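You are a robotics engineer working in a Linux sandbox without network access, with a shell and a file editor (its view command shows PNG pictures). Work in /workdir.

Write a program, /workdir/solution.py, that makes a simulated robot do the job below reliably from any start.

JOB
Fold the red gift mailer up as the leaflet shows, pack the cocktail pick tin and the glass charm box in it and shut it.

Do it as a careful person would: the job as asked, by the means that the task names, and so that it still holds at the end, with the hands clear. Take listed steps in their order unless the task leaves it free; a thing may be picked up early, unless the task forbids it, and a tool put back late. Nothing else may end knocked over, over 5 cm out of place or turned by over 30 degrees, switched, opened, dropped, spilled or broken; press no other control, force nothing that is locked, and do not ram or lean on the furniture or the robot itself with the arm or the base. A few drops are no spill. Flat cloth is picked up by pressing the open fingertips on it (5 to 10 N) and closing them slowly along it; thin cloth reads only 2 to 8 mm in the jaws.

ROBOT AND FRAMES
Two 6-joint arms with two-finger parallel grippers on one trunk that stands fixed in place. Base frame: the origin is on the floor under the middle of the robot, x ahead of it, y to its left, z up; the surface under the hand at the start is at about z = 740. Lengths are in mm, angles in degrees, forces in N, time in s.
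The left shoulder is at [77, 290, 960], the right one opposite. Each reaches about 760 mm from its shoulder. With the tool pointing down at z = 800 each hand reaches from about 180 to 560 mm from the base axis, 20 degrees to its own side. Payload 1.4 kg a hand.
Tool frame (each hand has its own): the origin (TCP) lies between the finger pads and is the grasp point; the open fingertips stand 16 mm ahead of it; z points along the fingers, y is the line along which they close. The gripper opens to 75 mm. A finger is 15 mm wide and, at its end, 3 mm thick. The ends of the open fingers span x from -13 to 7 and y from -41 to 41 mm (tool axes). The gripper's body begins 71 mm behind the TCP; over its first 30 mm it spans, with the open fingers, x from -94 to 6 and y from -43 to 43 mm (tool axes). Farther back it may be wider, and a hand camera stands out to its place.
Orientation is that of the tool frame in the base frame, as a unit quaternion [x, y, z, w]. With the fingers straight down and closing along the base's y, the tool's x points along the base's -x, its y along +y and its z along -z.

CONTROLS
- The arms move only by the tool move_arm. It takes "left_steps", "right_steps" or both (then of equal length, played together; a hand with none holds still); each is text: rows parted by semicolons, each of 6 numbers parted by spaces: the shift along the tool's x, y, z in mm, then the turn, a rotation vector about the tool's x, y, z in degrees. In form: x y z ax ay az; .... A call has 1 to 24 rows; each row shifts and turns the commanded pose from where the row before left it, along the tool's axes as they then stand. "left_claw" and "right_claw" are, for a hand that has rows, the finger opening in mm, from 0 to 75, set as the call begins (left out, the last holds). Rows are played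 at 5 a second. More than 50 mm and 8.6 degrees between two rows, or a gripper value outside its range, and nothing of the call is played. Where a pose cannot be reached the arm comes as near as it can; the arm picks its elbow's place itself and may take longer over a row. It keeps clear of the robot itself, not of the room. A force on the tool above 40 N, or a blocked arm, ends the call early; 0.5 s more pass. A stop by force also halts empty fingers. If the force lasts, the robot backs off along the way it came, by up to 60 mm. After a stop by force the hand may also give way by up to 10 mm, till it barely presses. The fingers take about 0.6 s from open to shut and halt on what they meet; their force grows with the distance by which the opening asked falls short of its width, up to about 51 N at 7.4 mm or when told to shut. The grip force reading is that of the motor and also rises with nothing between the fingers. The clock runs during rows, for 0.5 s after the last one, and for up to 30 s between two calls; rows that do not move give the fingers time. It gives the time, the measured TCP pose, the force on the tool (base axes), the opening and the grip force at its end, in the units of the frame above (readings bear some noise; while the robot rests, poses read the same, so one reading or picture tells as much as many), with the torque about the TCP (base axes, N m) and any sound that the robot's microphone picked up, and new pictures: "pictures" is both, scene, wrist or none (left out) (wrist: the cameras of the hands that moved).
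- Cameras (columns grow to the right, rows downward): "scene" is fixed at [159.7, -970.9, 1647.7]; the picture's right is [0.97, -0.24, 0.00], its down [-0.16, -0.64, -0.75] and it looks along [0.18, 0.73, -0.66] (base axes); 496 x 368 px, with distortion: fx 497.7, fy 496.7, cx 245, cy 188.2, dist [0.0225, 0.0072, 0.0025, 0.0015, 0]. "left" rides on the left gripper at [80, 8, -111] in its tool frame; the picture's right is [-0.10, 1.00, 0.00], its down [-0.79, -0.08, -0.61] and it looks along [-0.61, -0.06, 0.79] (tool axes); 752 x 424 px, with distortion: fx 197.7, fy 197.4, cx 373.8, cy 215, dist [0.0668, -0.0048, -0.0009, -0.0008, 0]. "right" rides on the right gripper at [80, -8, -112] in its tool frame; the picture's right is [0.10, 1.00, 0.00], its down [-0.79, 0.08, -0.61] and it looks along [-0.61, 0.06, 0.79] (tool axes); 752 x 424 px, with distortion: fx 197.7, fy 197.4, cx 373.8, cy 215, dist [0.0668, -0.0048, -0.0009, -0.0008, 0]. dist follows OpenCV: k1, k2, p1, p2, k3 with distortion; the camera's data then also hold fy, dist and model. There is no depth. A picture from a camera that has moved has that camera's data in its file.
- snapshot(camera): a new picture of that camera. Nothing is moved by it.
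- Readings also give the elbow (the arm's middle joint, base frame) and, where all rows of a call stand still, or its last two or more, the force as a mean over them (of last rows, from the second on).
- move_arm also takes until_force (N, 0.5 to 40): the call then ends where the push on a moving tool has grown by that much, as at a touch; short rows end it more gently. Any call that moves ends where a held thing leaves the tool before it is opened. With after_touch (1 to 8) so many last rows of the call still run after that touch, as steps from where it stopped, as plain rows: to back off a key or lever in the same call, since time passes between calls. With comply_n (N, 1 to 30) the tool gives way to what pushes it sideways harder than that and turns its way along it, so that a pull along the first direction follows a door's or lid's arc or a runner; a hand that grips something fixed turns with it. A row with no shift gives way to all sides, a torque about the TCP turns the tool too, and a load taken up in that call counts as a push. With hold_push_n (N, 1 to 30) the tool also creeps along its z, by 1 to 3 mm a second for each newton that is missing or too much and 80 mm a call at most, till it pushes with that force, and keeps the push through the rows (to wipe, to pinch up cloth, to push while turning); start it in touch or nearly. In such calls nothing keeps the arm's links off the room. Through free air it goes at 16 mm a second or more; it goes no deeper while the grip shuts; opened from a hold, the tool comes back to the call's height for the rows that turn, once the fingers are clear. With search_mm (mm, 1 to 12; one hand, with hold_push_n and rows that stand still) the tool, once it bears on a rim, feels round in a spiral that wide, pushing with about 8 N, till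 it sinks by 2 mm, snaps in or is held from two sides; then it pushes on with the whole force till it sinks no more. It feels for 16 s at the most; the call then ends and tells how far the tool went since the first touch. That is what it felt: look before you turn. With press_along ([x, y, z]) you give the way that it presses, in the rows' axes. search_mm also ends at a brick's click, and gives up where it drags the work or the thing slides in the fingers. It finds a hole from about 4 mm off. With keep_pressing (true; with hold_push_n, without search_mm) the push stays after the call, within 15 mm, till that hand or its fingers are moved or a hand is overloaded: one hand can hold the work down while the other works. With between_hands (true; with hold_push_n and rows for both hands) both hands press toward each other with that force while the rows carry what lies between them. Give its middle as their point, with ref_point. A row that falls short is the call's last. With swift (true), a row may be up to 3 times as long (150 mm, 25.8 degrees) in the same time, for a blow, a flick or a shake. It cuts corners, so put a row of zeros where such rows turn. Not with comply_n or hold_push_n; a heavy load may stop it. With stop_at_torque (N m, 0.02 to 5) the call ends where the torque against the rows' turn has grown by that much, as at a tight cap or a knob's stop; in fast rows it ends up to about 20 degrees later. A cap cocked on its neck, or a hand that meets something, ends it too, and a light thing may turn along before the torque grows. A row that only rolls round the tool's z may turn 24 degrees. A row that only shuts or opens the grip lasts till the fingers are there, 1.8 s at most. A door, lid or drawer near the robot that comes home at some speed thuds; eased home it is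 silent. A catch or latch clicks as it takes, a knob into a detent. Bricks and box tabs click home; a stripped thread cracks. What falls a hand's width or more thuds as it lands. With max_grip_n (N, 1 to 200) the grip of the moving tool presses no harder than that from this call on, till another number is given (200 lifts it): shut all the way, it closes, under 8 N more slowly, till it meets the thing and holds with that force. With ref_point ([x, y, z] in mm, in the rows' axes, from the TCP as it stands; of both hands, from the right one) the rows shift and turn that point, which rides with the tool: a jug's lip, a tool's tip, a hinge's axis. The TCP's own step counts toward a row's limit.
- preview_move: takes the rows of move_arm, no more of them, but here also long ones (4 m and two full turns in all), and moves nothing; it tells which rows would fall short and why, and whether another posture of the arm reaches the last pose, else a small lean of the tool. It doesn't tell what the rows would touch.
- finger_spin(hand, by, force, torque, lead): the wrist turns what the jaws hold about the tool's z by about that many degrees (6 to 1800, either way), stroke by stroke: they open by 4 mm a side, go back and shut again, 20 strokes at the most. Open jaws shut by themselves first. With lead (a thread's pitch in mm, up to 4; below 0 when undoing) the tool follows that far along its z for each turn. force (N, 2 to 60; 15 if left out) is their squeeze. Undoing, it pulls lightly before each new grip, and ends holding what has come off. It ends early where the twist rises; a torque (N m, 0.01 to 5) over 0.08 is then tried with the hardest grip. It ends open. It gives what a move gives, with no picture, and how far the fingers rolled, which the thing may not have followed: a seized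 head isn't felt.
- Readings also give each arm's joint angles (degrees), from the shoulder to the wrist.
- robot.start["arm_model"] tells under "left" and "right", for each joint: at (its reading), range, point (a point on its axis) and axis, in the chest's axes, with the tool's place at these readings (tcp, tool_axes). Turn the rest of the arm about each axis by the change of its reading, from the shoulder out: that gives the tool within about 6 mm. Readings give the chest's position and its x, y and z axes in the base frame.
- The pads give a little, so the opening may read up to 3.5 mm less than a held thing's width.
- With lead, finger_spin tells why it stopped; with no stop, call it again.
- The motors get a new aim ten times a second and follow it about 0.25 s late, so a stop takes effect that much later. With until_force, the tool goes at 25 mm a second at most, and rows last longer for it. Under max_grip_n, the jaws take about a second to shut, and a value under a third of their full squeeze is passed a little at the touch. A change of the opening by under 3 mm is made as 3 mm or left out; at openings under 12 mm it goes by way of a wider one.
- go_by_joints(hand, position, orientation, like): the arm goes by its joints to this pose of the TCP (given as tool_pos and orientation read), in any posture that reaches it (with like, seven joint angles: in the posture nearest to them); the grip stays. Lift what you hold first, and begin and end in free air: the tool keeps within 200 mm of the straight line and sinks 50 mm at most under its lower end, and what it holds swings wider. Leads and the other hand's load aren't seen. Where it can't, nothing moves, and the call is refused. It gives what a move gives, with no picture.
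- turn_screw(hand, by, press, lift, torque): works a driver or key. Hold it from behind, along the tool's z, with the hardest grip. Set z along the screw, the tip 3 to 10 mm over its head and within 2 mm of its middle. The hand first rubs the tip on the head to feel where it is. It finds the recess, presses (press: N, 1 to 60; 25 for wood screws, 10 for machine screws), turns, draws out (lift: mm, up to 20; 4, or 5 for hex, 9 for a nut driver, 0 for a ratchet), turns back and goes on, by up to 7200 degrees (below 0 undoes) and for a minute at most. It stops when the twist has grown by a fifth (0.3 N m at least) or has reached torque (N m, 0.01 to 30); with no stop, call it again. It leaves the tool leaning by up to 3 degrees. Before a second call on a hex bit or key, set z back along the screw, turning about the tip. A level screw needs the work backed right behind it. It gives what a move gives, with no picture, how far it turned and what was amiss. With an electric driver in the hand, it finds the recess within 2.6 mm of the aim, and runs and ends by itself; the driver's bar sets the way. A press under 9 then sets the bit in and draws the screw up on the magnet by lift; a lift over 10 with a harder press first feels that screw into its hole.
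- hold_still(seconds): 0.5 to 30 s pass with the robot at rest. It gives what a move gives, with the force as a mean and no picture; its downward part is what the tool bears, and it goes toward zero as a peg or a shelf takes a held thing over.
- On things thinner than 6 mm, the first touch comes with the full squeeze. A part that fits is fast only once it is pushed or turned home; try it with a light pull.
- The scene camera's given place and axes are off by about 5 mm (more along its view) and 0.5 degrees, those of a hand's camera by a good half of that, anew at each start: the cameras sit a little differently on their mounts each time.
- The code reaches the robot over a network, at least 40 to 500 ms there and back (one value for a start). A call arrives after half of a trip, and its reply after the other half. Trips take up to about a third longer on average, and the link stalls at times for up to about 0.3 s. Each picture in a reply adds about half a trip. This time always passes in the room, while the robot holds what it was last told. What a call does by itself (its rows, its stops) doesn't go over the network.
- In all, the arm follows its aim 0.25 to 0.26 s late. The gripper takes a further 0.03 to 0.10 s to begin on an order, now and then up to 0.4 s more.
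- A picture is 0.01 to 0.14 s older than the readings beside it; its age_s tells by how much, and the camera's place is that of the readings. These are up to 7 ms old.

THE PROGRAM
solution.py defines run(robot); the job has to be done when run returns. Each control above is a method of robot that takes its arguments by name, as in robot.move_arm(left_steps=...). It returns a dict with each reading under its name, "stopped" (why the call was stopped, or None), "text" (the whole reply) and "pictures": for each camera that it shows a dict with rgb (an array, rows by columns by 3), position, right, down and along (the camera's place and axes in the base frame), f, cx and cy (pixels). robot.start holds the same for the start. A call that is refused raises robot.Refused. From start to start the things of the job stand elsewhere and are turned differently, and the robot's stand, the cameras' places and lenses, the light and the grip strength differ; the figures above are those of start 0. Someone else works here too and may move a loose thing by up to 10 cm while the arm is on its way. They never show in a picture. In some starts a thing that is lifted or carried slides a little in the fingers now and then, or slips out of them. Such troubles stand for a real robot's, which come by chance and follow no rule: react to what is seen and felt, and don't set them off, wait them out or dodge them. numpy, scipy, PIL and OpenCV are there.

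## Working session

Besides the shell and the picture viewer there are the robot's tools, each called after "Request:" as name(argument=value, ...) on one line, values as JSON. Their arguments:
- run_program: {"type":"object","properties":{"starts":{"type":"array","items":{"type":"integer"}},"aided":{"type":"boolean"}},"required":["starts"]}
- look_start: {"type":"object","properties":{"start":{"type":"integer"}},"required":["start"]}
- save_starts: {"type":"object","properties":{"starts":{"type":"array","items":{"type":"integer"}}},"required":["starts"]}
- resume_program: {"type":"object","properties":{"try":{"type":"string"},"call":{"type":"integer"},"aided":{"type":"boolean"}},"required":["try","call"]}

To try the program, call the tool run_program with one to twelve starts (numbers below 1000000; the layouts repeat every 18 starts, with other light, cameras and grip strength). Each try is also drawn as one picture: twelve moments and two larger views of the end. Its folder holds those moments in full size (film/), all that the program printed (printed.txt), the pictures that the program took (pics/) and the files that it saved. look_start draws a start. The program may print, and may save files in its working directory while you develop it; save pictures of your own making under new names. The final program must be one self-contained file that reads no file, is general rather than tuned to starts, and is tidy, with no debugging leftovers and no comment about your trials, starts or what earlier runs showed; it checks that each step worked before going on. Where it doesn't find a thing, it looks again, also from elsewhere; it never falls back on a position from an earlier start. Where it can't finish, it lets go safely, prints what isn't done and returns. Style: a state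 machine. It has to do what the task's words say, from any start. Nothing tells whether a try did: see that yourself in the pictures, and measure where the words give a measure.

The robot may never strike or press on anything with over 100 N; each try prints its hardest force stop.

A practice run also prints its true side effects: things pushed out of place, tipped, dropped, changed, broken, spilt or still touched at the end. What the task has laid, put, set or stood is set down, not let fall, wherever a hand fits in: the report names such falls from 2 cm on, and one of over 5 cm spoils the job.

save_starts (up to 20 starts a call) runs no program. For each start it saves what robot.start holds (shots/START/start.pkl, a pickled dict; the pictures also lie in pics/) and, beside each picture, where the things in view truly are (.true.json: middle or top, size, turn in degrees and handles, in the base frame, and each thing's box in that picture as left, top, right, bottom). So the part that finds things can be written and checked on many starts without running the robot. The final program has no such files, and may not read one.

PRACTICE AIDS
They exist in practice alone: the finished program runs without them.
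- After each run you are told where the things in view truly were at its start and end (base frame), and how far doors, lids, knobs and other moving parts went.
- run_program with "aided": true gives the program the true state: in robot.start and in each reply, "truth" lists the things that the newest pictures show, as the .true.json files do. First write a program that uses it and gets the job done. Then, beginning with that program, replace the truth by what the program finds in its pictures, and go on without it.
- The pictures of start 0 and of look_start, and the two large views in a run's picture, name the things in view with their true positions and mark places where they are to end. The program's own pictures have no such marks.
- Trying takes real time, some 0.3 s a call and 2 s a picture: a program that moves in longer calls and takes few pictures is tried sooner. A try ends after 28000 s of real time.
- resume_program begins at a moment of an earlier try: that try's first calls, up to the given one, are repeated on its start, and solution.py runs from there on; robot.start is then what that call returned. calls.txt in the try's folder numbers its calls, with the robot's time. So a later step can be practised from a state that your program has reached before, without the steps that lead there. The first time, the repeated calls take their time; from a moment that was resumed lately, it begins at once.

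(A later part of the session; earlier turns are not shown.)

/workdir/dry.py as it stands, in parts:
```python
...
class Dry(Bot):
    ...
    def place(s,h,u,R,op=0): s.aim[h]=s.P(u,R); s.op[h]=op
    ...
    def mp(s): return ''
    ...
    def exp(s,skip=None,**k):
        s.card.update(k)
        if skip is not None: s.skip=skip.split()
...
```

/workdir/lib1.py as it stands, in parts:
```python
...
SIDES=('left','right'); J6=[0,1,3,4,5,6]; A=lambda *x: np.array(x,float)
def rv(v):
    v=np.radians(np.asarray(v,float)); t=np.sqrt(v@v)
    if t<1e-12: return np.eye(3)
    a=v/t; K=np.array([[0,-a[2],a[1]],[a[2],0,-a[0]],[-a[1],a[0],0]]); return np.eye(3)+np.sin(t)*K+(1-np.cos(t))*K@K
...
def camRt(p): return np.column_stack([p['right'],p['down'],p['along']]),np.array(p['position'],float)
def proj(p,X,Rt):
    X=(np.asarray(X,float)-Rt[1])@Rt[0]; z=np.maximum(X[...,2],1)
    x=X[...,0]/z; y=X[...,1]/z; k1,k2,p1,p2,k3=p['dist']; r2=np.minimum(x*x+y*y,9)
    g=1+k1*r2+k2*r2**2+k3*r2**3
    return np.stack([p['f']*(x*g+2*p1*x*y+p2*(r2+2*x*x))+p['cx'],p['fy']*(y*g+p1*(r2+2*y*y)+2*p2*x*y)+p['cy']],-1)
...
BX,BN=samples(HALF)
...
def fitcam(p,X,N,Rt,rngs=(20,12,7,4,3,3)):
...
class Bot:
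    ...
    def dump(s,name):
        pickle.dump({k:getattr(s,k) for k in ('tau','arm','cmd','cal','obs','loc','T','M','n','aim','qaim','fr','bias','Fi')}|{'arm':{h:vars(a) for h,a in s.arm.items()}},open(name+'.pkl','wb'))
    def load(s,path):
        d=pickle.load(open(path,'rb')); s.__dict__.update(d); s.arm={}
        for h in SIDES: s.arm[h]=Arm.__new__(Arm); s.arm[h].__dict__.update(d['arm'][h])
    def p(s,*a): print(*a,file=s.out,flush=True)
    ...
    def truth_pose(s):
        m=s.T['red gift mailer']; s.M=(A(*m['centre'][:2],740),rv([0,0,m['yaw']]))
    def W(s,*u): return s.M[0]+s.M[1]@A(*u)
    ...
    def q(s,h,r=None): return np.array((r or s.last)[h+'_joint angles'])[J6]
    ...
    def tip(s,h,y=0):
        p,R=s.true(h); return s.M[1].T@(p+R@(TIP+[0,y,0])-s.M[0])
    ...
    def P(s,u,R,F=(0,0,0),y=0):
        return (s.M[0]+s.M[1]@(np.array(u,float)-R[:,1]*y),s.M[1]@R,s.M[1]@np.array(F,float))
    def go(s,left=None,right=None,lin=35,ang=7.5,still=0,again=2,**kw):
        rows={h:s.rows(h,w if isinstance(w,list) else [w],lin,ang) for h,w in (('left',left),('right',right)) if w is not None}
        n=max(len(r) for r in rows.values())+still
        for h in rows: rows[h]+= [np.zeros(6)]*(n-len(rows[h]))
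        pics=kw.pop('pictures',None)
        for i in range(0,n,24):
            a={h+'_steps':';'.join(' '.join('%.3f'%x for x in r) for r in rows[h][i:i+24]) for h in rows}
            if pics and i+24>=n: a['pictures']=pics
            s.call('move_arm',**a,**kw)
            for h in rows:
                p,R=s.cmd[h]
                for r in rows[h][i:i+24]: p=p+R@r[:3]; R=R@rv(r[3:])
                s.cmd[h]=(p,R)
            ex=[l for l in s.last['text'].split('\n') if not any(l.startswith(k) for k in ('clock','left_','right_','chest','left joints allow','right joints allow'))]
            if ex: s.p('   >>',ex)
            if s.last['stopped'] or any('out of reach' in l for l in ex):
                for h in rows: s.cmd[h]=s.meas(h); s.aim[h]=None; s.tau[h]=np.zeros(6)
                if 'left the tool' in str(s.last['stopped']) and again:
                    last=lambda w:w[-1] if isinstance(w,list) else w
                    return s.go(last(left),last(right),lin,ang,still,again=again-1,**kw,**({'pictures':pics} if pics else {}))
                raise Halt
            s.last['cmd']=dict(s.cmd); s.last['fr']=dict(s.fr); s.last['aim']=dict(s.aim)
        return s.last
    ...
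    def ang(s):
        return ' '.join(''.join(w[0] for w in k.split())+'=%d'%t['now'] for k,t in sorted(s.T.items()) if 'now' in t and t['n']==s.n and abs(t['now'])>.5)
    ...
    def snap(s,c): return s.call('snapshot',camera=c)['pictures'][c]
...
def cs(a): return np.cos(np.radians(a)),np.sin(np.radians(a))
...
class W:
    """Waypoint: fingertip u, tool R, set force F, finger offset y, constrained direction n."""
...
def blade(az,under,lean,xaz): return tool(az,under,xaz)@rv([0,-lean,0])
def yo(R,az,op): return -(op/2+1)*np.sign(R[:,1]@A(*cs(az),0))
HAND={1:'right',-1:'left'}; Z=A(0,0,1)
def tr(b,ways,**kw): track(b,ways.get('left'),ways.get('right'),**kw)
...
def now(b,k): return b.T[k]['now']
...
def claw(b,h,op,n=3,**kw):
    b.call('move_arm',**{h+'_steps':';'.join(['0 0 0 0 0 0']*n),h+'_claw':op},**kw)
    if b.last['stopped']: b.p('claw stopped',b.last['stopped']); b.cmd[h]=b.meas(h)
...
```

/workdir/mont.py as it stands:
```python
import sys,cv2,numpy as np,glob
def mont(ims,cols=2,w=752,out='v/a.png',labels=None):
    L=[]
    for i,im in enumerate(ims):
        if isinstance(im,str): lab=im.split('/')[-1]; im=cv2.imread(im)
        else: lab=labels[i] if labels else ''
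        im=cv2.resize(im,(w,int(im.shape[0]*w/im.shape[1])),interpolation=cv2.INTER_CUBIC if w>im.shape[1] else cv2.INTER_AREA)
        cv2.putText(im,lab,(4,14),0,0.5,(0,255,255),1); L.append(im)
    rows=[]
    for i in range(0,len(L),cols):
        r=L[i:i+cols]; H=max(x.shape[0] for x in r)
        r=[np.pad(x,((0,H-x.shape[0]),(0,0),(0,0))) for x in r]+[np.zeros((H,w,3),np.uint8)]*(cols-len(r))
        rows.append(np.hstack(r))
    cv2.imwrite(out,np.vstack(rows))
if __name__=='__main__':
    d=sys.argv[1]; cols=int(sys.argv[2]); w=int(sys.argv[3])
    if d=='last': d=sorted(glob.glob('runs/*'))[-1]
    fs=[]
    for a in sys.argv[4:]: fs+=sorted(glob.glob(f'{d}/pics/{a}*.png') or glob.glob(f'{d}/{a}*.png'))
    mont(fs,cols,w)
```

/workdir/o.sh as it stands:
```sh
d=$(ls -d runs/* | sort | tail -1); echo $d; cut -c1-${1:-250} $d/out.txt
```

```bash
cd /workdir; sh o.sh
```

```text
runs/060_start10
bw=78 fw=89 lbe=80 lfe=86 low=0 rfe=86 riw=1 rlw=1 row=41 rwt=1
up bw=89 fw=90 lbe=80 lfe=86 low=0 l=5 rbe=85 riw=1 rlw=1 rwt=1 tf=0 M(0 0 2 y0 t0)
rest bw=85 fw=89 lbe=80 lfe=86 llw=4 low=0 l=5 riw=1 rlw=1 rwt=1 M(0 0 2 y0 t0)
275 ow 50 bw=83 fw=89 lbe=80 lfe=86 low=0 rbe=82 rfe=86 riw=1 rlw=1 row=55 rwt=1 M(0 0 2 y0 t0)
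276 ow 70 bw=81 fw=89 lbe=80 lfe=86 low=0 rbe=86 rfe=88 riw=1 rlw=1 row=74 rwt=2 M(0 0 2 y0 t0)
277 ow 90 bw=81 fw=89 lbe=80 lfe=86 low=0 rbe=90 rfe=90 riw=4 rlw=1 row=90 rwt=5 M(0 0 2 y0 t0)
calls 277
278 roll 110 [-3.5 -1.   2.6] [ 0.2  0.3 -0.5] 65.9 bw=81 fw=89 lbe=80 lfe=86 low=0 rbe=90 rfe=90 riw=12 rlw=1 row=90 rwt=17 M(0 0 2 y0 t0)
279 roll 130 [-3.9 -0.7  0.2] [1.  0.1 0.1] 65.9 fw=89 lbe=80 lfe=86 low=0 l=5 rbe=90 rfe=90 riw=13 rlw=1 row=90 rwt=37 M(0 0 2 y0 t0)
280 roll 150 [-0.9 -0.7  0. ] [1.1 0.1 0.2] 65.9 fw=89 lbe=80 lfe=86 low=0 l=5 rbe=90 rfe=90 riw=13 rlw=1 row=90 rwt=52 M(0 0 2 y0 t0)
281 roll 170 [ 0.8 -0.3  0.1] [ 0.9  0.2 -0.1] 65.9 bw=82 fw=89 lbe=80 lfe=86 low=0 l=5 rbe=90 rfe=90 riw=16 rlw=1 row=90 rwt=67 M(0 0 1 y0 t0)
282 roll 190 [0.8 0.8 0.6] [ 0.8  0.3 -0.3] 62.0 bw=82 fw=89 lbe=80 lfe=86 low=0 l=5 rbe=89 rfe=90 riw=30 rlw=1 row=90 rwt=72 M(0 0 1 y0 t0)
283 roll 205 [-3.8  1.3  2.3] [ 1.1  0.2 -0.4] 53.8 bw=82 fw=89 lbe=80 lfe=86 low=0 l=5 rbe=89 rfe=89 riw=35 rlw=1 row=90 rwt=77 M(0 0 2 y0 t0)
284 roll 220 [-1.9  2.   2.4] [ 1.1  0.3 -0.8] 44.1 bw=83 fw=89 lbe=80 lfe=86 low=0 l=5 rbe=89 rfe=89 riw=43 rlw=1 row=90 rwt=84 M(0 0 1 y0 t0)
285 roll 235 [1.6 2.6 1.2] [ 0.9  0.1 -1. ] 31.6 bw=83 fw=89 lbe=80 lfe=86 low=0 rbe=89 rfe=89 riw=60 rlw=1 row=90 rwt=88 M(0 1 1 y0 t0)
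286 roll 250 [1.7 2.5 1.7] [ 0.6  0.1 -1.4] 21.8 bw=84 fw=89 lbe=80 lfe=86 low=0 rbe=89 rfe=89 riw=73 rlw=1 row=90 rwt=89 M(0 1 1 y0 t0)
287 roll 262 [-0.6  2.4  3.1] [ 0.5  0.2 -2.2] 17.6 bw=83 fw=89 lbe=80 lfe=86 low=0 rbe=89 rfe=89 riw=87 rlw=1 row=89 rwt=80 M(0 1 1 y0 t0)
288 lock [86.5  2.  27.7] 17.2 bw=83 fw=89 lbe=80 lfe=86 low=0 rbe=89 rfe=89 riw=90 rlw=1 row=90 rwt=77 M(0 1 2 y0 t0)
290 push [84.7  3.  28.2] 17.2 bw=83 fw=89 lbe=80 lfe=86 low=0 rbe=89 rfe=89 riw=91 rlw=1 row=90 rwt=77 M(0 1 1 y0 t0)
291 push [83.4  2.9 28.1] 17.2 bw=83 fw=89 lbe=80 lfe=86 low=0 rbe=90 rfe=90 riw=92 rlw=1 row=90 rwt=76 M(0 1 1 y0 t0)
292 push [84.9 -8.4  7.6] 15.2 bw=83 fw=89 lbe=80 lfe=86 low=0 rbe=89 rfe=89 riw=104 rlw=1 row=90 rwt=69 M(0 0 1 y0 t0)
bw=83 fw=89 lbe=80 lfe=86 low=0 rbe=89 rfe=89 riw=91 rlw=1 row=88 rwt=70
rest bw=82 fw=89 lbe=80 lfe=86 rbe=81 rfe=86 riw=60 rlw=1 row=51 rwt=48 M(0 0 2 y0 t0)
calls 296
```

```bash
cd /workdir; cat > e35.py <<'E'
def snd(b): return [l for l in b.last['text'].split('\n') if not any(l.startswith(k) for k in ('clock','left_','right_','chest','left joints allow','right joints allow'))]
def roll(b,sg):
    h,g=HAND[sg],HAND[-sg]; k='lr'[sg>0]; az=90+90*sg; U=A(sg,0,0); R=lambda un,le=24:blade(az,un,le,270); b.Fi[h]=np.zeros(3)
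    for ps,r,un,op,f in ((110,39,30,66,2),(130,38,28,66,2),(150,38,25,66,2),(170,38,22,66,2),(190,39,19,62,2),(205,40,16,54,2),(220,42,13,44,2),(235,45,9,35,2),(250,48,5,26,2)):
        c,s=cs(ps); n=s*U-c*Z; p=A(sg*np.interp(ps,[90,200],[92,87.5]),0,66)+r*(c*U+s*Z)+3*n; y=-yo(R(un),az,op); b.exp(**{k+'wt':min(90,ps-90),k+'iw':max(0,ps-180)})
        tr(b,{h:W(p,R(un),A(0,0,-f*n[2]) if ps>180 else -f*n,y)},keep=True,cap=4,gain=.6,lin=6,still=1,**{h+'_claw':op}); b.p(b.n,'roll',ps,b.tip(h,y)-p,b.Fi[h],b.last[h+'_opening'],b.ang(),b.mp())
    b.go(**{h:b.P([sg*86,0,16],R(0)),h+'_claw':0},lin=3,still=6,max_grip_n=10); b.p(b.n,'lock',b.tip(h),b.last[h+'_opening'],b.ang(),b.mp())
    for F in (15,20,26,33,40,51):
        claw(b,h,0,n=6,max_grip_n=F); b.p(b.n,'grip',F,b.tip(h),b.last[h+'_opening'],b.last[h+'_finger_force'],b.ang(),b.mp(),snd(b))
    b.go(**{h:b.P(b.tip(h),R(0))})
    claw(b,h,30,max_grip_n=200); b.p(b.ang()); b.go(**{h:[b.P([sg*90,-20,80],R(0)),b.P([sg*150,-30,110],R(0))]},lin=12); b.snap(h); b.p('rest',b.ang(),b.mp())
@guard
def run(b):
    b.load('/workdir/runs/060_start10/s0.pkl'); b.snap('scene'); b.truth_pose()
    roll(b,1); b.p('calls',b.n)
E
cat lib1.py st.py e35.py > solution.py; tail -22 runs/060_start10/calls.txt | head -5
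```

```text
273 521.5 s move_arm
274 522.8 s move_arm
275 524.0 s move_arm
276 525.4 s move_arm
277 526.8 s move_arm
```

Request:
resume_program(try="runs/060_start10", call=275, aided=true)

```text
start 10: the program ran to its end; ended at 554 s after 21 calls; force stops 0; side effects: gift box front is still touched; picture: runs/061_start10/film.png
truly, at the start (base frame, mm): red gift mailer middle [364.0, 6.0, 741.0], turned -83.0 degrees; cocktail pick tin middle [413.0, 258.0, 749.0], turned -40.0 degrees; red gift mailer inside top [368.0, 6.0, 743.0], turned -83.0 degrees; glass charm box middle [423.0, -311.0, 750.0], turned -116.0 degrees; red gift mailer left wall top middle [344.0, 165.0, 741.0], turned to 0.0 degrees (shut 90.0, open 0.0); red gift mailer left inner wall middle [340.0, 199.0, 741.0], turned to 0.0 degrees (shut 90.0, open 0.0); red gift mailer right front ear middle [293.0, -119.0, 741.0], turned to -0.0 degrees (shut 90.0, open 0.0); red gift mailer left outer wall middle [349.0, 130.0, 741.0], turned to -0.0 degrees (shut 90.0, open 0.0); red gift mailer right outer wall middle [380.0, -118.0, 741.0], turned to -0.0 degrees (shut 90.0, open 0.0); red gift mailer right wall top middle [384.0, -153.0, 741.0], turned to 0.0 degrees (shut 90.0, open 0.0); red gift mailer right inner wall middle [389.0, -187.0, 741.0], turned to 0.0 degrees (shut 90.0, open 0.0); red gift mailer left back ear middle [436.0, 131.0, 741.0], turned to 0.0 degrees (shut 90.0, open 0.0); red gift mailer left front ear middle [264.0, 109.0, 741.0], turned to -0.0 degrees (shut 90.0, open 0.0); red gift mailer front wall middle [277.0, -5.0, 741.0], turned to 0.0 degrees (shut 90.0, open 0.0); red gift mailer right back ear middle [465.0, -97.0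, 741.0], turned to 0.0 degrees (shut 90.0, open 0.0); red gift mailer left lid wing middle [525.0, 132.0, 741.0], turned to 0.0 degrees (shut 90.0, open 0.0)
truly, at the end (base frame, mm): red gift mailer middle [406.0, 12.0, 742.0], turned -87.0 degrees; cocktail pick tin middle [423.0, 272.0, 749.0], turned -25.0 degrees; red gift mailer inside top [410.0, 13.0, 743.0], turned -87.0 degrees; glass charm box middle [423.0, -311.0, 750.0], turned -116.0 degrees; red gift mailer left front ear middle [369.0, 102.0, 772.0], turned to 86.2 degrees (shut 90.0, open 0.0); red gift mailer front wall middle [349.0, 9.0, 773.0], turned to 89.8 degrees (shut 90.0, open 0.0); red gift mailer right wall top middle [414.0, -119.0, 794.0], turned to 50.3 degrees (shut 90.0, open 0.0); red gift mailer right inner wall middle [412.0, -88.0, 805.0], turned to 64.0 degrees (shut 90.0, open 0.0); red gift mailer left outer wall middle [398.0, 137.0, 742.0], turned to 0.6 degrees (shut 90.0, open 0.0); red gift mailer left back ear middle [435.0, 108.0, 774.0], turned to 80.8 degrees (shut 90.0, open 0.0); red gift mailer right lid wing middle [478.0, -89.0, 859.0], turned to 1.4 degrees (shut 90.0, open 0.0); red gift mailer right front ear middle [380.0, -81.0, 772.0], turned to 86.7 degrees (shut 90.0, open 0.0); red gift mailer right outer wall middle [413.0, -100.0, 766.0], turned to 51.8 degrees (shut 90.0, open 0.0); red gift mailer right back ear middle [447.0, -79.0, 774.0], turned to 81.5 degrees (shut 90.0, open 0.0); red gift mailer left wall top middle [396.0, 172.0, 742.0], turned to -0.3 degrees (shut 90.0, open 0.0); red gift mailer back wall middle [466.0, 16.0, 773.0], turned to 83.3 degrees (shut 90.0, open 0.0)
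truly, parts that move: red gift mailer left wall top turns from 90 (shut) to 0 (open) degrees: 0 at the start, -0.3 to 0 on the way, -0.3 at the end; red gift mailer left inner wall turns from 90 (shut) to 0 (open) degrees: 0 at the start, 0 to 0.3 on the way, 0.3 at the end; red gift mailer right front ear turns from 90 (shut) to 0 (open) degrees: -0 at the start, -0 to 90 on the way, 86.7 at the end; red gift mailer left outer wall turns from 90 (shut) to 0 (open) degrees: -0 at the start, -0 to 0.7 on the way, 0.6 at the end; red gift mailer right outer wall turns from 90 (shut) to 0 (open) degrees: -0 at the start, -0 to 90.4 on the way, 51.8 at the end; red gift mailer right wall top turns from 90 (shut) to 0 (open) degrees: 0 at the start, 0 to 89.6 on the way, 50.3 at the end; red gift mailer right inner wall turns from 90 (shut) to 0 (open) degrees: 0 at the start, 0 to 110.5 on the way, 64 at the end; red gift mailer left back ear turns from 90 (shut) to 0 (open) degrees: 0 at the start, 0 to 80.8 on the way, 80.8 at the end
```

```bash
cd /workdir; sh o.sh
```

```text
runs/061_start10
279 roll 110 [-4.1 -0.8  3.2] [ 0.3  0.3 -0.5] 65.9 bw=81 fw=89 lbe=80 lfe=86 low=0 rbe=90 rfe=90 riw=13 rlw=1 row=90 rwt=17 M(0 0 2 y0 t0)
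280 roll 130 [-4.8 -0.4  1. ] [1.1 0.1 0. ] 65.9 fw=89 lbe=80 lfe=86 low=0 l=5 rbe=90 rfe=90 riw=13 rlw=1 row=90 rwt=37 M(0 0 2 y0 t0)
281 roll 150 [-1.6 -0.3  1.2] [ 1.2  0.2 -0.2] 65.9 fw=89 lbe=80 lfe=86 low=0 l=5 rbe=90 rfe=90 riw=13 rlw=1 row=90 rwt=52 M(0 0 2 y0 t0)
282 roll 170 [ 0.3 -0.3  0.2] [ 1.1  0.3 -0.4] 65.9 bw=82 fw=89 lbe=80 lfe=86 low=0 l=5 rbe=89 rfe=89 riw=15 rlw=1 row=90 rwt=68 M(0 0 2 y0 t0)
283 roll 190 [ 3.8  0.  -0.5] [ 0.6  0.4 -0.8] 62.0 bw=82 fw=89 lbe=80 lfe=86 low=0 rbe=89 rfe=90 riw=33 rlw=1 row=90 rwt=72 M(0 0 1 y0 t0)
284 roll 205 [-5.   0.9  1.8] [ 1.1  0.3 -0.6] 54.2 bw=82 fw=89 lbe=80 lfe=86 low=0 l=5 rbe=89 rfe=89 riw=35 rlw=1 row=90 rwt=77 M(0 0 2 y0 t0)
285 roll 220 [-1.4  2.   2.3] [ 1.1  0.4 -1. ] 44.1 bw=83 fw=89 lbe=80 lfe=86 low=0 l=5 rbe=89 rfe=89 riw=44 rlw=1 row=90 rwt=84 M(0 1 1 y0 t0)
286 roll 235 [1.1 2.9 0.8] [ 1.   0.1 -0.9] 34.3 bw=83 fw=89 lbe=80 lfe=86 low=0 rbe=89 rfe=89 riw=59 rlw=1 row=90 rwt=88 M(0 1 1 y0 t0)
287 roll 250 [0.8 3.3 0.8] [ 0.9 -0.2 -0.8] 26.9 bw=84 fw=89 lbe=80 lfe=86 low=0 rbe=89 rfe=89 riw=71 rlw=1 row=89 rwt=89 M(0 1 2 y0 t0)
288 lock [83.8  2.6 20.7] 22.6 bw=84 fw=89 lbe=80 lfe=86 low=0 rbe=89 rfe=89 riw=76 rlw=1 row=89 rwt=88 M(0 1 1 y0 t0)
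289 grip 15 [83.8  2.6 20.7] 22.2 10.5 bw=84 fw=89 lbe=80 lfe=86 low=0 rbe=89 rfe=89 riw=76 rlw=1 row=89 rwt=87 M(0 1 1 y0 t0) []
290 grip 20 [84.   2.7 20.7] 21.4 15.8 bw=84 fw=89 lbe=80 lfe=86 low=0 rbe=89 rfe=89 riw=81 rlw=1 row=90 rwt=83 M(0 1 1 y0 t0) []
291 grip 26 [89.6  2.9 20.7] 9.0 21.8 bw=84 fw=89 lbe=80 lfe=86 low=0 rbe=89 rfe=89 riw=110 rlw=1 row=90 rwt=69 M(0 1 2 y1 t0) []
292 grip 33 [89.7  2.8 20.5] 8.6 33.9 bw=84 fw=89 lbe=80 lfe=86 low=0 rbe=89 rfe=89 riw=110 rlw=1 row=90 rwt=69 M(-1 1 2 y1 t0) []
293 grip 40 [89.7  2.8 20.5] 8.6 34.6 bw=84 fw=89 lbe=80 lfe=86 low=0 rbe=89 rfe=89 riw=110 rlw=1 row=90 rwt=69 M(-1 1 2 y1 t0) []
294 grip 51 [89.7  2.8 20.5] 8.6 59.0 bw=84 fw=89 lbe=80 lfe=86 low=0 rbe=89 rfe=89 riw=110 rlw=1 row=90 rwt=69 M(-1 1 2 y1 t0) []
bw=84 fw=89 lbe=80 lfe=86 low=0 rbe=89 rfe=89 riw=95 rlw=1 row=88 rwt=69
rest bw=83 fw=89 lbe=80 lfe=86 low=0 rbe=81 rfe=86 riw=64 rlw=1 row=51 rwt=50 M(0 1 2 y0 t0)
calls 298
```

```bash
cd /workdir; cat > e36.py <<'E'
def snd(b): return [l for l in b.last['text'].split('\n') if not any(l.startswith(k) for k in ('clock','left_','right_','chest','left joints allow','right joints allow'))]
def fa(b,ks=('back wall','right outer wall','right wall top','right inner wall')): return ' '.join('%.1f'%now(b,k) for k in ks)
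def go36(b,sg=1):
    h,g=HAND[sg],HAND[-sg]; k='lr'[sg>0]; az=90+90*sg; U=A(sg,0,0); R=lambda un,le=24:blade(az,un,le,270); b.Fi[h]=np.zeros(3)
    for ps,r,un,op,f in ((110,39,30,66,2),(130,38,28,66,2),(150,38,25,66,2),(170,38,22,66,2),(190,39,19,62,2),(205,40,16,54,2),(220,40,13,44,2),(235,41,9,35,2),(250,41,5,26,2)):
        c,s=cs(ps); n=s*U-c*Z; p=A(sg*np.interp(ps,[90,200],[92,87.5]),0,66)+r*(c*U+s*Z)+3*n; y=-yo(R(un),az,op); b.exp(**{k+'wt':min(90,ps-90),k+'iw':max(0,ps-180)})
        tr(b,{h:W(p,R(un),A(0,0,-f*n[2]) if ps>180 else -f*n,y)},keep=True,cap=4,gain=.6,lin=6,still=1,**{h+'_claw':op})
    b.go(**{h:b.P([sg*89,0,24],R(0)),h+'_claw':0},lin=3,still=6,max_grip_n=40); b.p(b.n,'lock',b.tip(h),b.last[h+'_opening'],fa(b),b.mp())
    b.dump('s0'); b.p('calls',b.n)
    def pr(t): b.p(b.n,t,b.tip(h),b.last[h+'_opening'],b.last[h+'_finger_force'],fa(b),b.mp(),snd(b))
    for F in (10,4,2):
        claw(b,h,0,n=6,max_grip_n=F); pr('grip %d'%F)
    claw(b,h,0,n=6,max_grip_n=4)
    for F in (4,8,12):
        b.go(**{h:b.P(b.tip(h),R(0),-F*Z)},still=3); pr('push %d'%F)
        if b.tip(h)[2]<12: break
    b.go(**{h:b.P(b.tip(h),R(0))})
    for le in (30,35,40,45):
        p=b.tip(h); b.go(**{h:b.P([90,20,10],R(0,le),-4*Z)},lin=4,still=3); pr('lean %d'%le)
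    b.snap(h); b.go(**{h:b.P(b.tip(h),R(0,45),-18*Z)},still=3); pr('palm')
    b.go(**{h:b.P(b.tip(h),R(0,45))})
    claw(b,h,30,max_grip_n=200); b.p(b.ang()); b.go(**{h:[b.P([sg*90,-20,80],R(0)),b.P([sg*150,-30,110],R(0))]},lin=12); b.snap(h); b.p('rest',b.ang(),b.mp())
@guard
def run(b):
    b.load('/workdir/runs/060_start10/s0.pkl'); b.snap('scene'); b.truth_pose()
    go36(b); b.p('calls',b.n)
E
cat > t12.py <<'E'
exec(open('dry.py').read()); exec(compile(open('e36.py').read(),'e','exec'))
def fa(b): return ''
b=Dry(404,bw=85,l=4,fw=90,rbe=90,lbe=80,rfe=90,lfe=86,row=90); b.place('left',[-52,-56,35],blade(90,0,24,180),0); b.place('right',[130,0,105],blade(180,30,24,270),66)
go36(b)
E
python3 t12.py
cat lib1.py st.py e36.py > solution.py
```

```text
1 go36:7 rF:riw=-1@5/5
2 go36:7 rF:riw=-0@3/3
3 go36:7 rF:riw=1@2/2
4 go36:7 rF:riw=2@2/2
5 go36:7 rF:riw=3@2/2
6 go36:7 rF:riw=2@2/2
7 go36:7 rF:riw=2@2/2
8 go36:7 rF:row=3@0/2
9 go36:7 rF:row=0@0/1 rW:tf=10@1/1
10 go36:8 rF:rfe=-3@1/2 rF:rbe=-0@0/2 rF:row=-3@0/2 rF:rwt=-3@2/2 rF:riw=-4@1/2 rW:tf=9@2/2
11 go36:15 rF:rfe=-2@0/2 rF:rbe=1@0/2 rF:row=-2@0/2 rF:rwt=-3@0/2 rF:riw=-3@0/2 rW:tf=9@0/2
12 go36:15 rF:rfe=-2@0/2 rF:rbe=1@0/2 rF:row=-2@0/2 rF:rwt=-3@0/2 rF:riw=-3@0/2 rW:tf=9@0/2
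13 go36:15 rF:rfe=-2@0/2 rF:rbe=1@0/2 rF:row=-2@0/2 rF:rwt=-3@0/2 rF:riw=-3@0/2 rW:tf=9@0/2
14 go36:17 rF:rfe=-2@0/5 rF:rbe=1@0/5 rF:row=-2@0/5 rF:rwt=-3@0/5 rF:riw=-3@0/5 rW:tf=9@0/5
15 go36:19 rF:rfe=-2@0/7 rF:rbe=-2@3/7 rF:row=-2@7/7 rF:rwt=-3@7/7 rF:riw=-4@5/7 rW:tf=9@1/7 rB:l=7@7/7 rB:rlw=7@7/7 rF:l=-3@7/7 rF:rlw=-3@7/7
16 go36:19 rF:l=-3@0/1 rF:rfe=-1@1/1 rF:rbe=-1@1/1 rF:row=-2@1/1 rF:rwt=-3@0/1 rF:riw=-4@1/1 rF:rlw=-3@0/1 rB:l=7@0/1 rB:rlw=7@0/1 rW:tf=9@0/1
17 go36:19 rF:rfe=-1@1/1 rF:rbe=-1@1/1 rF:row=-2@1/1 rF:rwt=-3@1/1 rF:riw=-4@0/1 rB:row=11@1/1 rB:rwt=10@1/1 rB:riw=11@1/1
18 go36:19 rF:rfe=-1@0/1 rF:rbe=-1@0/1 rF:row=-2@0/1 rF:rwt=-3@0/1 rF:riw=-3@1/1 rB:row=5@1/1 rB:rwt=5@1/1 rB:riw=5@1/1 rB:fw=8@1/1 rB:rfe=8@1/1
19 go36:20 rF:rfe=-1@0/6 rF:rbe=-1@0/6 rF:row=-2@0/6 rF:rwt=1@0/6 rF:riw=-3@0/6 rB:fw=8@0/6 rB:rfe=8@0/6 rB:row=5@0/6 rB:rwt=5@0/6 rB:riw=5@0/6
20 go36:21 rF:rfe=-1@0/8 rF:rbe=-1@0/8 rF:row=-2@0/8 rF:rwt=1@0/8 rF:riw=-3@0/8 rB:fw=8@0/8 rB:rfe=8@0/8 rB:row=5@0/8 rB:rwt=5@0/8 rB:riw=5@0/8
21 go36:22 rF:riw=-3@0/13 rB:fw=8@0/13 rB:rfe=8@0/13 rB:row=5@0/13 rB:rwt=5@0/13 rB:riw=5@0/13
```

Request:
resume_program(try="runs/060_start10", call=275, aided=true)

```text
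start 10: the program ran to its end; ended at 572 s after 29 calls; force stops 0; side effects: gift box front is still touched; picture: runs/062_start10/film.png
truly, at the start (base frame, mm): red gift mailer middle [364.0, 6.0, 741.0], turned -83.0 degrees; cocktail pick tin middle [413.0, 258.0, 749.0], turned -40.0 degrees; red gift mailer inside top [368.0, 6.0, 743.0], turned -83.0 degrees; glass charm box middle [423.0, -311.0, 750.0], turned -116.0 degrees; red gift mailer left wall top middle [344.0, 165.0, 741.0], turned to 0.0 degrees (shut 90.0, open 0.0); red gift mailer left inner wall middle [340.0, 199.0, 741.0], turned to 0.0 degrees (shut 90.0, open 0.0); red gift mailer right front ear middle [293.0, -119.0, 741.0], turned to -0.0 degrees (shut 90.0, open 0.0); red gift mailer left outer wall middle [349.0, 130.0, 741.0], turned to -0.0 degrees (shut 90.0, open 0.0); red gift mailer right outer wall middle [380.0, -118.0, 741.0], turned to -0.0 degrees (shut 90.0, open 0.0); red gift mailer right wall top middle [384.0, -153.0, 741.0], turned to 0.0 degrees (shut 90.0, open 0.0); red gift mailer right inner wall middle [389.0, -187.0, 741.0], turned to 0.0 degrees (shut 90.0, open 0.0); red gift mailer left back ear middle [436.0, 131.0, 741.0], turned to 0.0 degrees (shut 90.0, open 0.0); red gift mailer left front ear middle [264.0, 109.0, 741.0], turned to -0.0 degrees (shut 90.0, open 0.0); red gift mailer front wall middle [277.0, -5.0, 741.0], turned to 0.0 degrees (shut 90.0, open 0.0); red gift mailer right back ear middle [465.0, -97.0, 741.0], turned to 0.0 degrees (shut 90.0, open 0.0); red gift mailer left lid wing middle [525.0, 132.0, 741.0], turned to 0.0 degrees (shut 90.0, open 0.0)
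truly, at the end (base frame, mm): red gift mailer middle [405.0, 12.0, 742.0], turned -87.0 degrees; cocktail pick tin middle [422.0, 272.0, 749.0], turned -25.0 degrees; red gift mailer inside top [409.0, 12.0, 743.0], turned -87.0 degrees; glass charm box middle [423.0, -311.0, 750.0], turned -116.0 degrees; red gift mailer left front ear middle [369.0, 102.0, 772.0], turned to 86.2 degrees (shut 90.0, open 0.0); red gift mailer front wall middle [348.0, 9.0, 773.0], turned to 89.9 degrees (shut 90.0, open 0.0); red gift mailer right inner wall middle [409.0, -91.0, 811.0], turned to 53.5 degrees (shut 90.0, open 0.0); red gift mailer right wall top middle [411.0, -120.0, 794.0], turned to 50.1 degrees (shut 90.0, open 0.0); red gift mailer left outer wall middle [399.0, 137.0, 742.0], turned to 0.5 degrees (shut 90.0, open 0.0); red gift mailer left back ear middle [437.0, 107.0, 775.0], turned to 80.8 degrees (shut 90.0, open 0.0); red gift mailer right lid wing middle [479.0, -90.0, 859.0], turned to 1.0 degrees (shut 90.0, open 0.0); red gift mailer right outer wall middle [410.0, -101.0, 766.0], turned to 51.5 degrees (shut 90.0, open 0.0); red gift mailer right front ear middle [377.0, -81.0, 772.0], turned to 86.7 degrees (shut 90.0, open 0.0); red gift mailer right back ear middle [445.0, -81.0, 775.0], turned to 80.4 degrees (shut 90.0, open 0.0); red gift mailer left wall top middle [397.0, 171.0, 742.0], turned to -0.3 degrees (shut 90.0, open 0.0); red gift mailer back wall middle [466.0, 15.0, 773.0], turned to 81.5 degrees (shut 90.0, open 0.0)
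truly, parts that move: red gift mailer left wall top turns from 90 (shut) to 0 (open) degrees: 0 at the start, -0.3 to 0 on the way, -0.3 at the end; red gift mailer left inner wall turns from 90 (shut) to 0 (open) degrees: 0 at the start, 0 to 0 on the way, 0 at the end; red gift mailer right front ear turns from 90 (shut) to 0 (open) degrees: -0 at the start, -0 to 90 on the way, 86.7 at the end; red gift mailer left outer wall turns from 90 (shut) to 0 (open) degrees: -0 at the start, -0 to 0.7 on the way, 0.5 at the end; red gift mailer right outer wall turns from 90 (shut) to 0 (open) degrees: -0 at the start, -0 to 90.4 on the way, 51.5 at the end; red gift mailer right wall top turns from 90 (shut) to 0 (open) degrees: 0 at the start, 0 to 90.5 on the way, 50.1 at the end; red gift mailer right inner wall turns from 90 (shut) to 0 (open) degrees: 0 at the start, 0 to 92.8 on the way, 53.5 at the end; red gift mailer left back ear turns from 90 (shut) to 0 (open) degrees: 0 at the start, 0 to 80.8 on the way, 80.8 at the end
```

```bash
cd /workdir; sh o.sh
```

```text
runs/062_start10
288 lock [85.3  2.2 28.2] 19.5 84.1 89.4 87.8 76.7 M(0 1 2 y0 t0)
calls 288
289 grip 10 [85.4  2.3 28.4] 19.9 13.0 84.1 89.3 87.3 77.4 M(0 1 1 y0 t0) []
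290 grip 4 [85.5  2.3 28.4] 20.3 7.6 84.1 89.3 87.3 77.5 M(0 1 1 y0 t0) []
291 grip 2 [85.6  2.3 28.4] 20.3 6.1 84.1 89.2 87.3 77.6 M(0 1 1 y0 t0) []
293 push 4 [84.5  2.8 28.7] 20.3 6.8 83.8 89.3 86.7 78.2 M(0 1 1 y0 t0) []
294 push 8 [83.7  3.1 28.7] 20.3 7.0 83.8 89.4 86.4 78.5 M(0 1 1 y0 t0) []
295 push 12 [82.7  3.3 28.6] 20.3 7.7 83.8 89.6 85.6 79.4 M(0 1 1 y0 t0) []
297 lean 30 [86.5 11.5 11.9] 21.4 4.8 83.8 89.0 81.1 86.9 M(0 1 1 y0 t0) []
298 lean 35 [84.2 11.9  9.7] 21.4 4.2 83.8 89.0 80.0 88.6 M(0 1 1 y0 t0) []
299 lean 40 [83.9 11.9 12.3] 21.4 3.8 83.7 89.1 79.9 88.7 M(0 1 3 y0 t2) []
300 lean 45 [84.1 18.  17.9] 21.1 1.7 83.6 89.1 80.0 88.6 M(0 1 3 y0 t2) []
302 palm [79.9 18.  18.2] 20.3 6.2 83.6 89.4 78.8 89.9 M(0 0 2 y0 t1) []
bw=83 fw=90 lbe=80 lfe=86 low=0 l=4 rbe=89 rfe=89 riw=83 rlw=1 row=90 rwt=75
rest bw=81 fw=89 lbe=80 lfe=86 rbe=80 rfe=86 riw=53 rlw=1 row=51 rwt=50 M(0 0 2 y0 t0)
calls 306
```

```bash
cd /workdir; ls runs/004_start10/pics | head -30; cat > t13.py <<'E'
exec(open('lib1.py').read())
from mont import mont
L=pickle.load(open('runs/004_start10/log.pkl','rb')) if __import__('os').path.exists('runs/004_start10/log.pkl') else None
print(L and len(L))
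E
python3 t13.py; ls runs/003_start10 runs/002*
```

```text
000_left.json
000_left.png
000_right.json
000_right.png
000_scene.json
000_scene.png
001_scene.json
001_scene.png
002_left.json
002_left.png
003_left.json
003_left.png
005_left.json
005_left.png
006_left.json
006_left.png
009_right.json
009_right.png
011_right.json
011_right.png
012_right.json
012_right.png
014_right.json
014_right.png
019_right.json
019_right.png
019_scene.json
019_scene.png
020_left.json
020_left.png
18
runs/002_start3:
calls.txt
film
film.png
log.pkl
pics
printed.txt
solution.py

runs/003_start10:
calls.txt
film
film.png
log.pkl
pics
printed.txt
solution.py
```

```bash
cd /workdir; python3 - <<'E'
import cv2
from mont import mont
fs=['runs/004_start10/pics/%s.png'%n for n in ('005_left','006_left','012_right','014_right')]
mont([cv2.imread(f) for f in fs],2,752)
E
```

```text
(no output)
```

View /workdir/v/a.png

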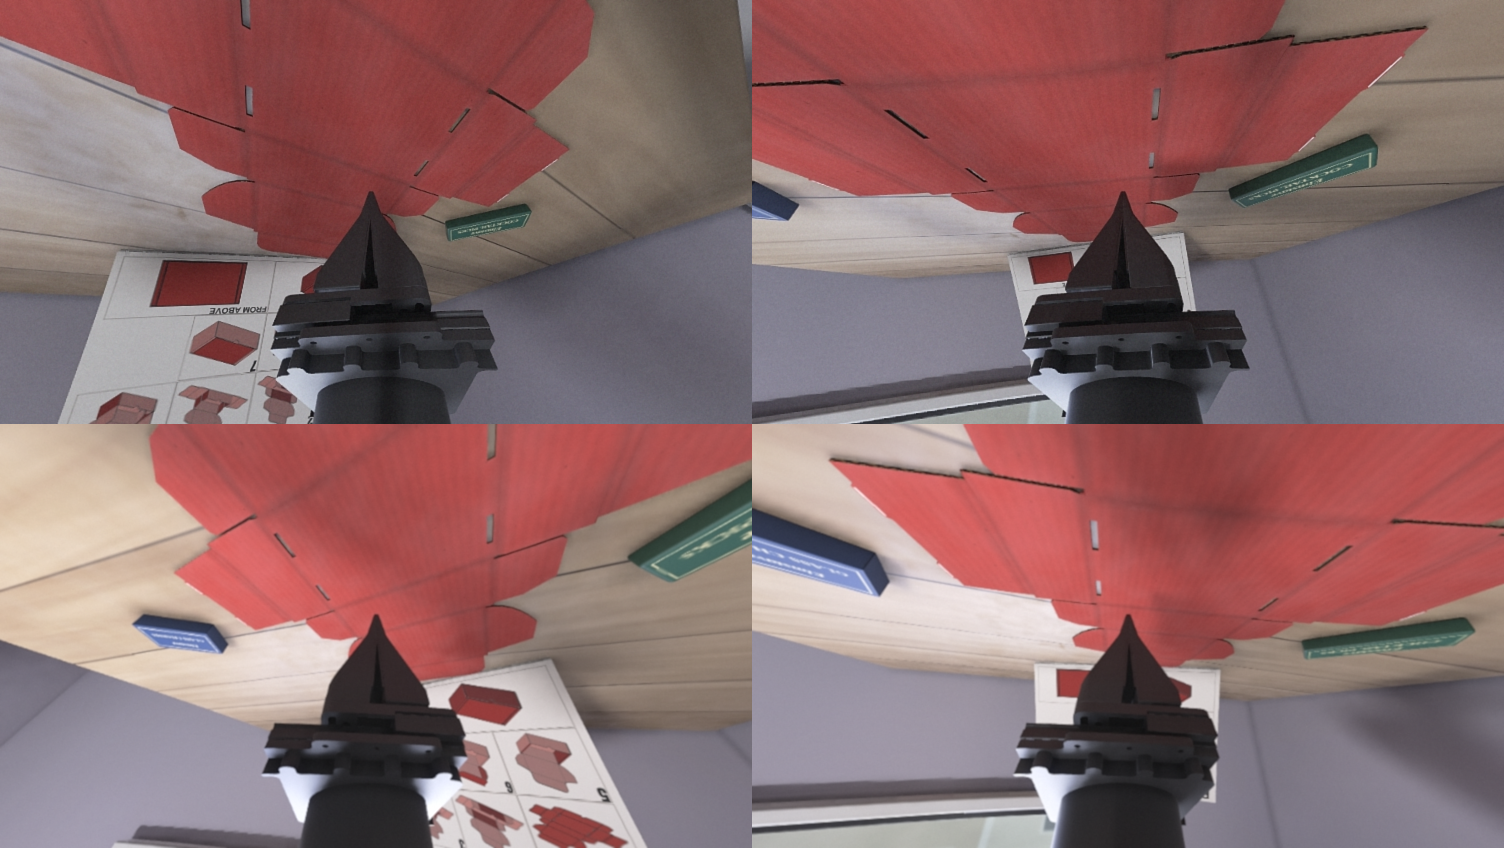

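```bash
cd /workdir; cat > t13.py <<'E'
exec(open('lib1.py').read())
from mont import mont
L=pickle.load(open('runs/004_start10/log.pkl','rb'))
o=A(364,6,740); Q=rv([0,0,-82.7]); ims=[]
for r in L[1:12]:
    for h in SIDES:
        p=r.get('pictures',{}).get(h)
        if p is None: continue
        f=fitcam(p,BX@Q.T+o,BN@Q.T,camRt(p),rngs=(40,30,20,12,7,4,3,3))
        if f is None or np.median(abs(f[2]))>.5: continue
        sg=1 if h=='right' else -1; row=[]
        for u0,z in ((76,2.5),(212,1.5)):
            uu,vv=np.meshgrid(np.arange(u0,u0+24,.2),np.arange(55,-55,-.2))
            X=np.stack([sg*uu,vv,np.full(uu.shape,z)],-1)@Q.T+o; q=proj(p,X,f[0]).astype(np.float32)
            im=cv2.remap(p['rgb'][...,::-1].copy(),q[...,0],q[...,1],cv2.INTER_CUBIC)
            for u in range(int(np.ceil(u0/5)*5),u0+24,5): x=int((u-u0)*5); im[:12,x]=255; im[270:280,x]=255; cv2.putText(im,str(u)[-2:],(x-8,24),0,.35,(255,255,255))
            for v in range(-50,51,10): im[int((55-v)*5),:8]=255
            row.append(im)
        ims.append(np.hstack(row))
print(len(ims)); cv2.imwrite('v/a.png',np.hstack(ims[:6]))
E
python3 t13.py
```

```text
8
```

View /workdir/v/a.png

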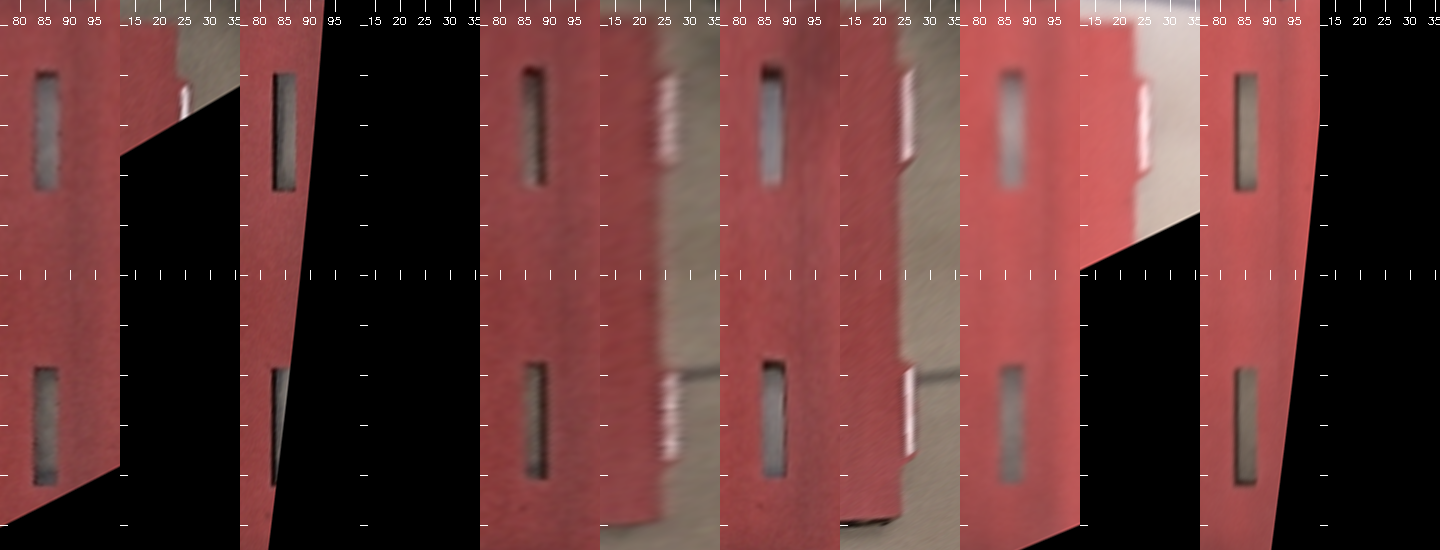

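```bash
cd /workdir; cat > e37.py <<'E'
def snd(b): return [l for l in b.last['text'].split('\n') if not any(l.startswith(k) for k in ('clock','left_','right_','chest','left joints allow','right joints allow'))]
def fa(b,ks=('back wall','right outer wall','right wall top','right inner wall')):
    a=[now(b,k) for k in ks]; o,t,i=a[1:]; P=A(93.3,1.25)+63*A(*cs(o))+6.8*A(*cs(o+t))+63.4*A(*cs(o+t+i))
    return ' '.join('%.1f'%x for x in a)+' tab (%.1f %.1f)'%tuple(P)
def go36(b,sg=1):
    h,g=HAND[sg],HAND[-sg]; k='lr'[sg>0]; az=90+90*sg; U=A(sg,0,0); R=lambda un,le=24:blade(az,un,le,270); b.Fi[h]=np.zeros(3)
    def pr(t): b.p(b.n,t,b.tip(h),b.last[h+'_opening'],b.last[h+'_finger_force'],fa(b),b.mp(),snd(b))
    for ps,r,un,op,f in ((110,39,30,66,2),(130,38,28,66,2),(150,38,25,66,2),(170,38,22,66,2),(190,39,19,62,2),(205,42,16,54,2),(220,46,13,46,2),(235,50,9,38,2),(250,54,5,29,2)):
        c,s=cs(ps); n=s*U-c*Z; p=A(sg*np.interp(ps,[90,200],[92,87.5]),np.interp(ps,[190,250],[0,8]),66)+r*(c*U+s*Z)+3*n; Ra=R(un,np.interp(ps,[190,250],[24,30])); y=-yo(Ra,az,op); b.exp(**{k+'wt':min(90,ps-90),k+'iw':max(0,ps-180)})
        tr(b,{h:W(p,Ra,A(0,0,-f*n[2]) if ps>180 else -f*n,y)},keep=True,cap=4,gain=.6,lin=6,still=1,**{h+'_claw':op})
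    pr('rolled')
    b.go(**{h:b.P([sg*89,8,13],R(0,30)),h+'_claw':0},lin=3,still=6,max_grip_n=200); pr('lock')
    b.dump('s0'); b.p('calls',b.n)
    for F in (10,3):
        claw(b,h,0,n=6,max_grip_n=F); pr('grip %d'%F)
    for F in (6,12):
        b.go(**{h:b.P(b.tip(h),R(0,30),-F*Z)},still=3); pr('push %d'%F)
        if b.tip(h)[2]<8: break
    b.go(**{h:b.P(b.tip(h),R(0,30))})
    for le in (35,40):
        b.go(**{h:b.P([89,20,10],R(0,le),-4*Z)},lin=4,still=3); pr('lean %d'%le)
    for F in (10,20): b.go(**{h:b.P(b.tip(h),R(0,42),-F*Z)},still=3); pr('palm')
    for o in (12,15,18,30):
        claw(b,h,o,max_grip_n=200); pr('open')
    b.go(**{h:b.P(b.tip(h),R(0,42))}); pr('eased')
    b.go(**{h:[b.P([sg*90,-20,80],R(0)),b.P([sg*150,-30,110],R(0))]},lin=12); b.snap(h); b.p('rest',b.ang(),b.mp())
@guard
def run(b):
    b.load('/workdir/runs/060_start10/s0.pkl'); b.snap('scene'); b.truth_pose()
    go36(b); b.p('calls',b.n)
E
cat lib1.py st.py e37.py > solution.py
```

```text
(no output)
```

Request:
resume_program(try="runs/060_start10", call=275, aided=true)

```text
start 10: the program ran to its end; ended at 564 s after 27 calls; force stops 0; side effects: gift box front is still touched; picture: runs/063_start10/film.png
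truly, at the start (base frame, mm): red gift mailer middle [364.0, 6.0, 741.0], turned -83.0 degrees; cocktail pick tin middle [413.0, 258.0, 749.0], turned -40.0 degrees; red gift mailer inside top [368.0, 6.0, 743.0], turned -83.0 degrees; glass charm box middle [423.0, -311.0, 750.0], turned -116.0 degrees; red gift mailer left wall top middle [344.0, 165.0, 741.0], turned to 0.0 degrees (shut 90.0, open 0.0); red gift mailer left inner wall middle [340.0, 199.0, 741.0], turned to 0.0 degrees (shut 90.0, open 0.0); red gift mailer right front ear middle [293.0, -119.0, 741.0], turned to -0.0 degrees (shut 90.0, open 0.0); red gift mailer left outer wall middle [349.0, 130.0, 741.0], turned to -0.0 degrees (shut 90.0, open 0.0); red gift mailer right outer wall middle [380.0, -118.0, 741.0], turned to -0.0 degrees (shut 90.0, open 0.0); red gift mailer right wall top middle [384.0, -153.0, 741.0], turned to 0.0 degrees (shut 90.0, open 0.0); red gift mailer right inner wall middle [389.0, -187.0, 741.0], turned to 0.0 degrees (shut 90.0, open 0.0); red gift mailer left back ear middle [436.0, 131.0, 741.0], turned to 0.0 degrees (shut 90.0, open 0.0); red gift mailer left front ear middle [264.0, 109.0, 741.0], turned to -0.0 degrees (shut 90.0, open 0.0); red gift mailer front wall middle [277.0, -5.0, 741.0], turned to 0.0 degrees (shut 90.0, open 0.0); red gift mailer right back ear middle [465.0, -97.0, 741.0], turned to 0.0 degrees (shut 90.0, open 0.0); red gift mailer left lid wing middle [525.0, 132.0, 741.0], turned to 0.0 degrees (shut 90.0, open 0.0)
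truly, at the end (base frame, mm): red gift mailer middle [405.0, 12.0, 743.0], turned -87.0 degrees; cocktail pick tin middle [423.0, 272.0, 749.0], turned -25.0 degrees; red gift mailer inside top [409.0, 12.0, 744.0], turned -87.0 degrees; glass charm box middle [423.0, -311.0, 750.0], turned -116.0 degrees; red gift mailer left front ear middle [369.0, 102.0, 772.0], turned to 86.2 degrees (shut 90.0, open 0.0); red gift mailer front wall middle [348.0, 9.0, 773.0], turned to 90.9 degrees (shut 90.0, open 0.0); red gift mailer right wall top middle [408.0, -79.0, 806.0], turned to 87.2 degrees (shut 90.0, open 0.0); red gift mailer right lid wing middle [463.0, -91.0, 862.0], turned to 0.6 degrees (shut 90.0, open 0.0); red gift mailer left back ear middle [433.0, 107.0, 774.0], turned to 80.8 degrees (shut 90.0, open 0.0); red gift mailer left outer wall middle [399.0, 136.0, 743.0], turned to 0.6 degrees (shut 90.0, open 0.0); red gift mailer right outer wall middle [409.0, -82.0, 774.0], turned to 89.6 degrees (shut 90.0, open 0.0); red gift mailer right front ear middle [378.0, -80.0, 772.0], turned to 89.5 degrees (shut 90.0, open 0.0); red gift mailer right inner wall middle [408.0, -75.0, 775.0], turned to 92.2 degrees (shut 90.0, open 0.0); red gift mailer right back ear middle [441.0, -77.0, 774.0], turned to 89.5 degrees (shut 90.0, open 0.0); red gift mailer left wall top middle [398.0, 171.0, 743.0], turned to -0.3 degrees (shut 90.0, open 0.0); red gift mailer back wall middle [462.0, 14.0, 776.0], turned to 88.2 degrees (shut 90.0, open 0.0)
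truly, parts that move: red gift mailer left wall top turns from 90 (shut) to 0 (open) degrees: 0 at the start, -0.3 to 0 on the way, -0.3 at the end; red gift mailer left inner wall turns from 90 (shut) to 0 (open) degrees: 0 at the start, 0 to 0 on the way, 0 at the end; red gift mailer right front ear turns from 90 (shut) to 0 (open) degrees: -0 at the start, -0 to 90 on the way, 89.5 at the end; red gift mailer left outer wall turns from 90 (shut) to 0 (open) degrees: -0 at the start, -0 to 0.7 on the way, 0.6 at the end; red gift mailer right outer wall turns from 90 (shut) to 0 (open) degrees: -0 at the start, -0 to 90.4 on the way, 89.6 at the end; red gift mailer right wall top turns from 90 (shut) to 0 (open) degrees: 0 at the start, 0 to 90 on the way, 87.2 at the end; red gift mailer right inner wall turns from 90 (shut) to 0 (open) degrees: 0 at the start, 0 to 102.8 on the way, 92.2 at the end; red gift mailer left back ear turns from 90 (shut) to 0 (open) degrees: 0 at the start, 0 to 80.8 on the way, 80.8 at the end
```

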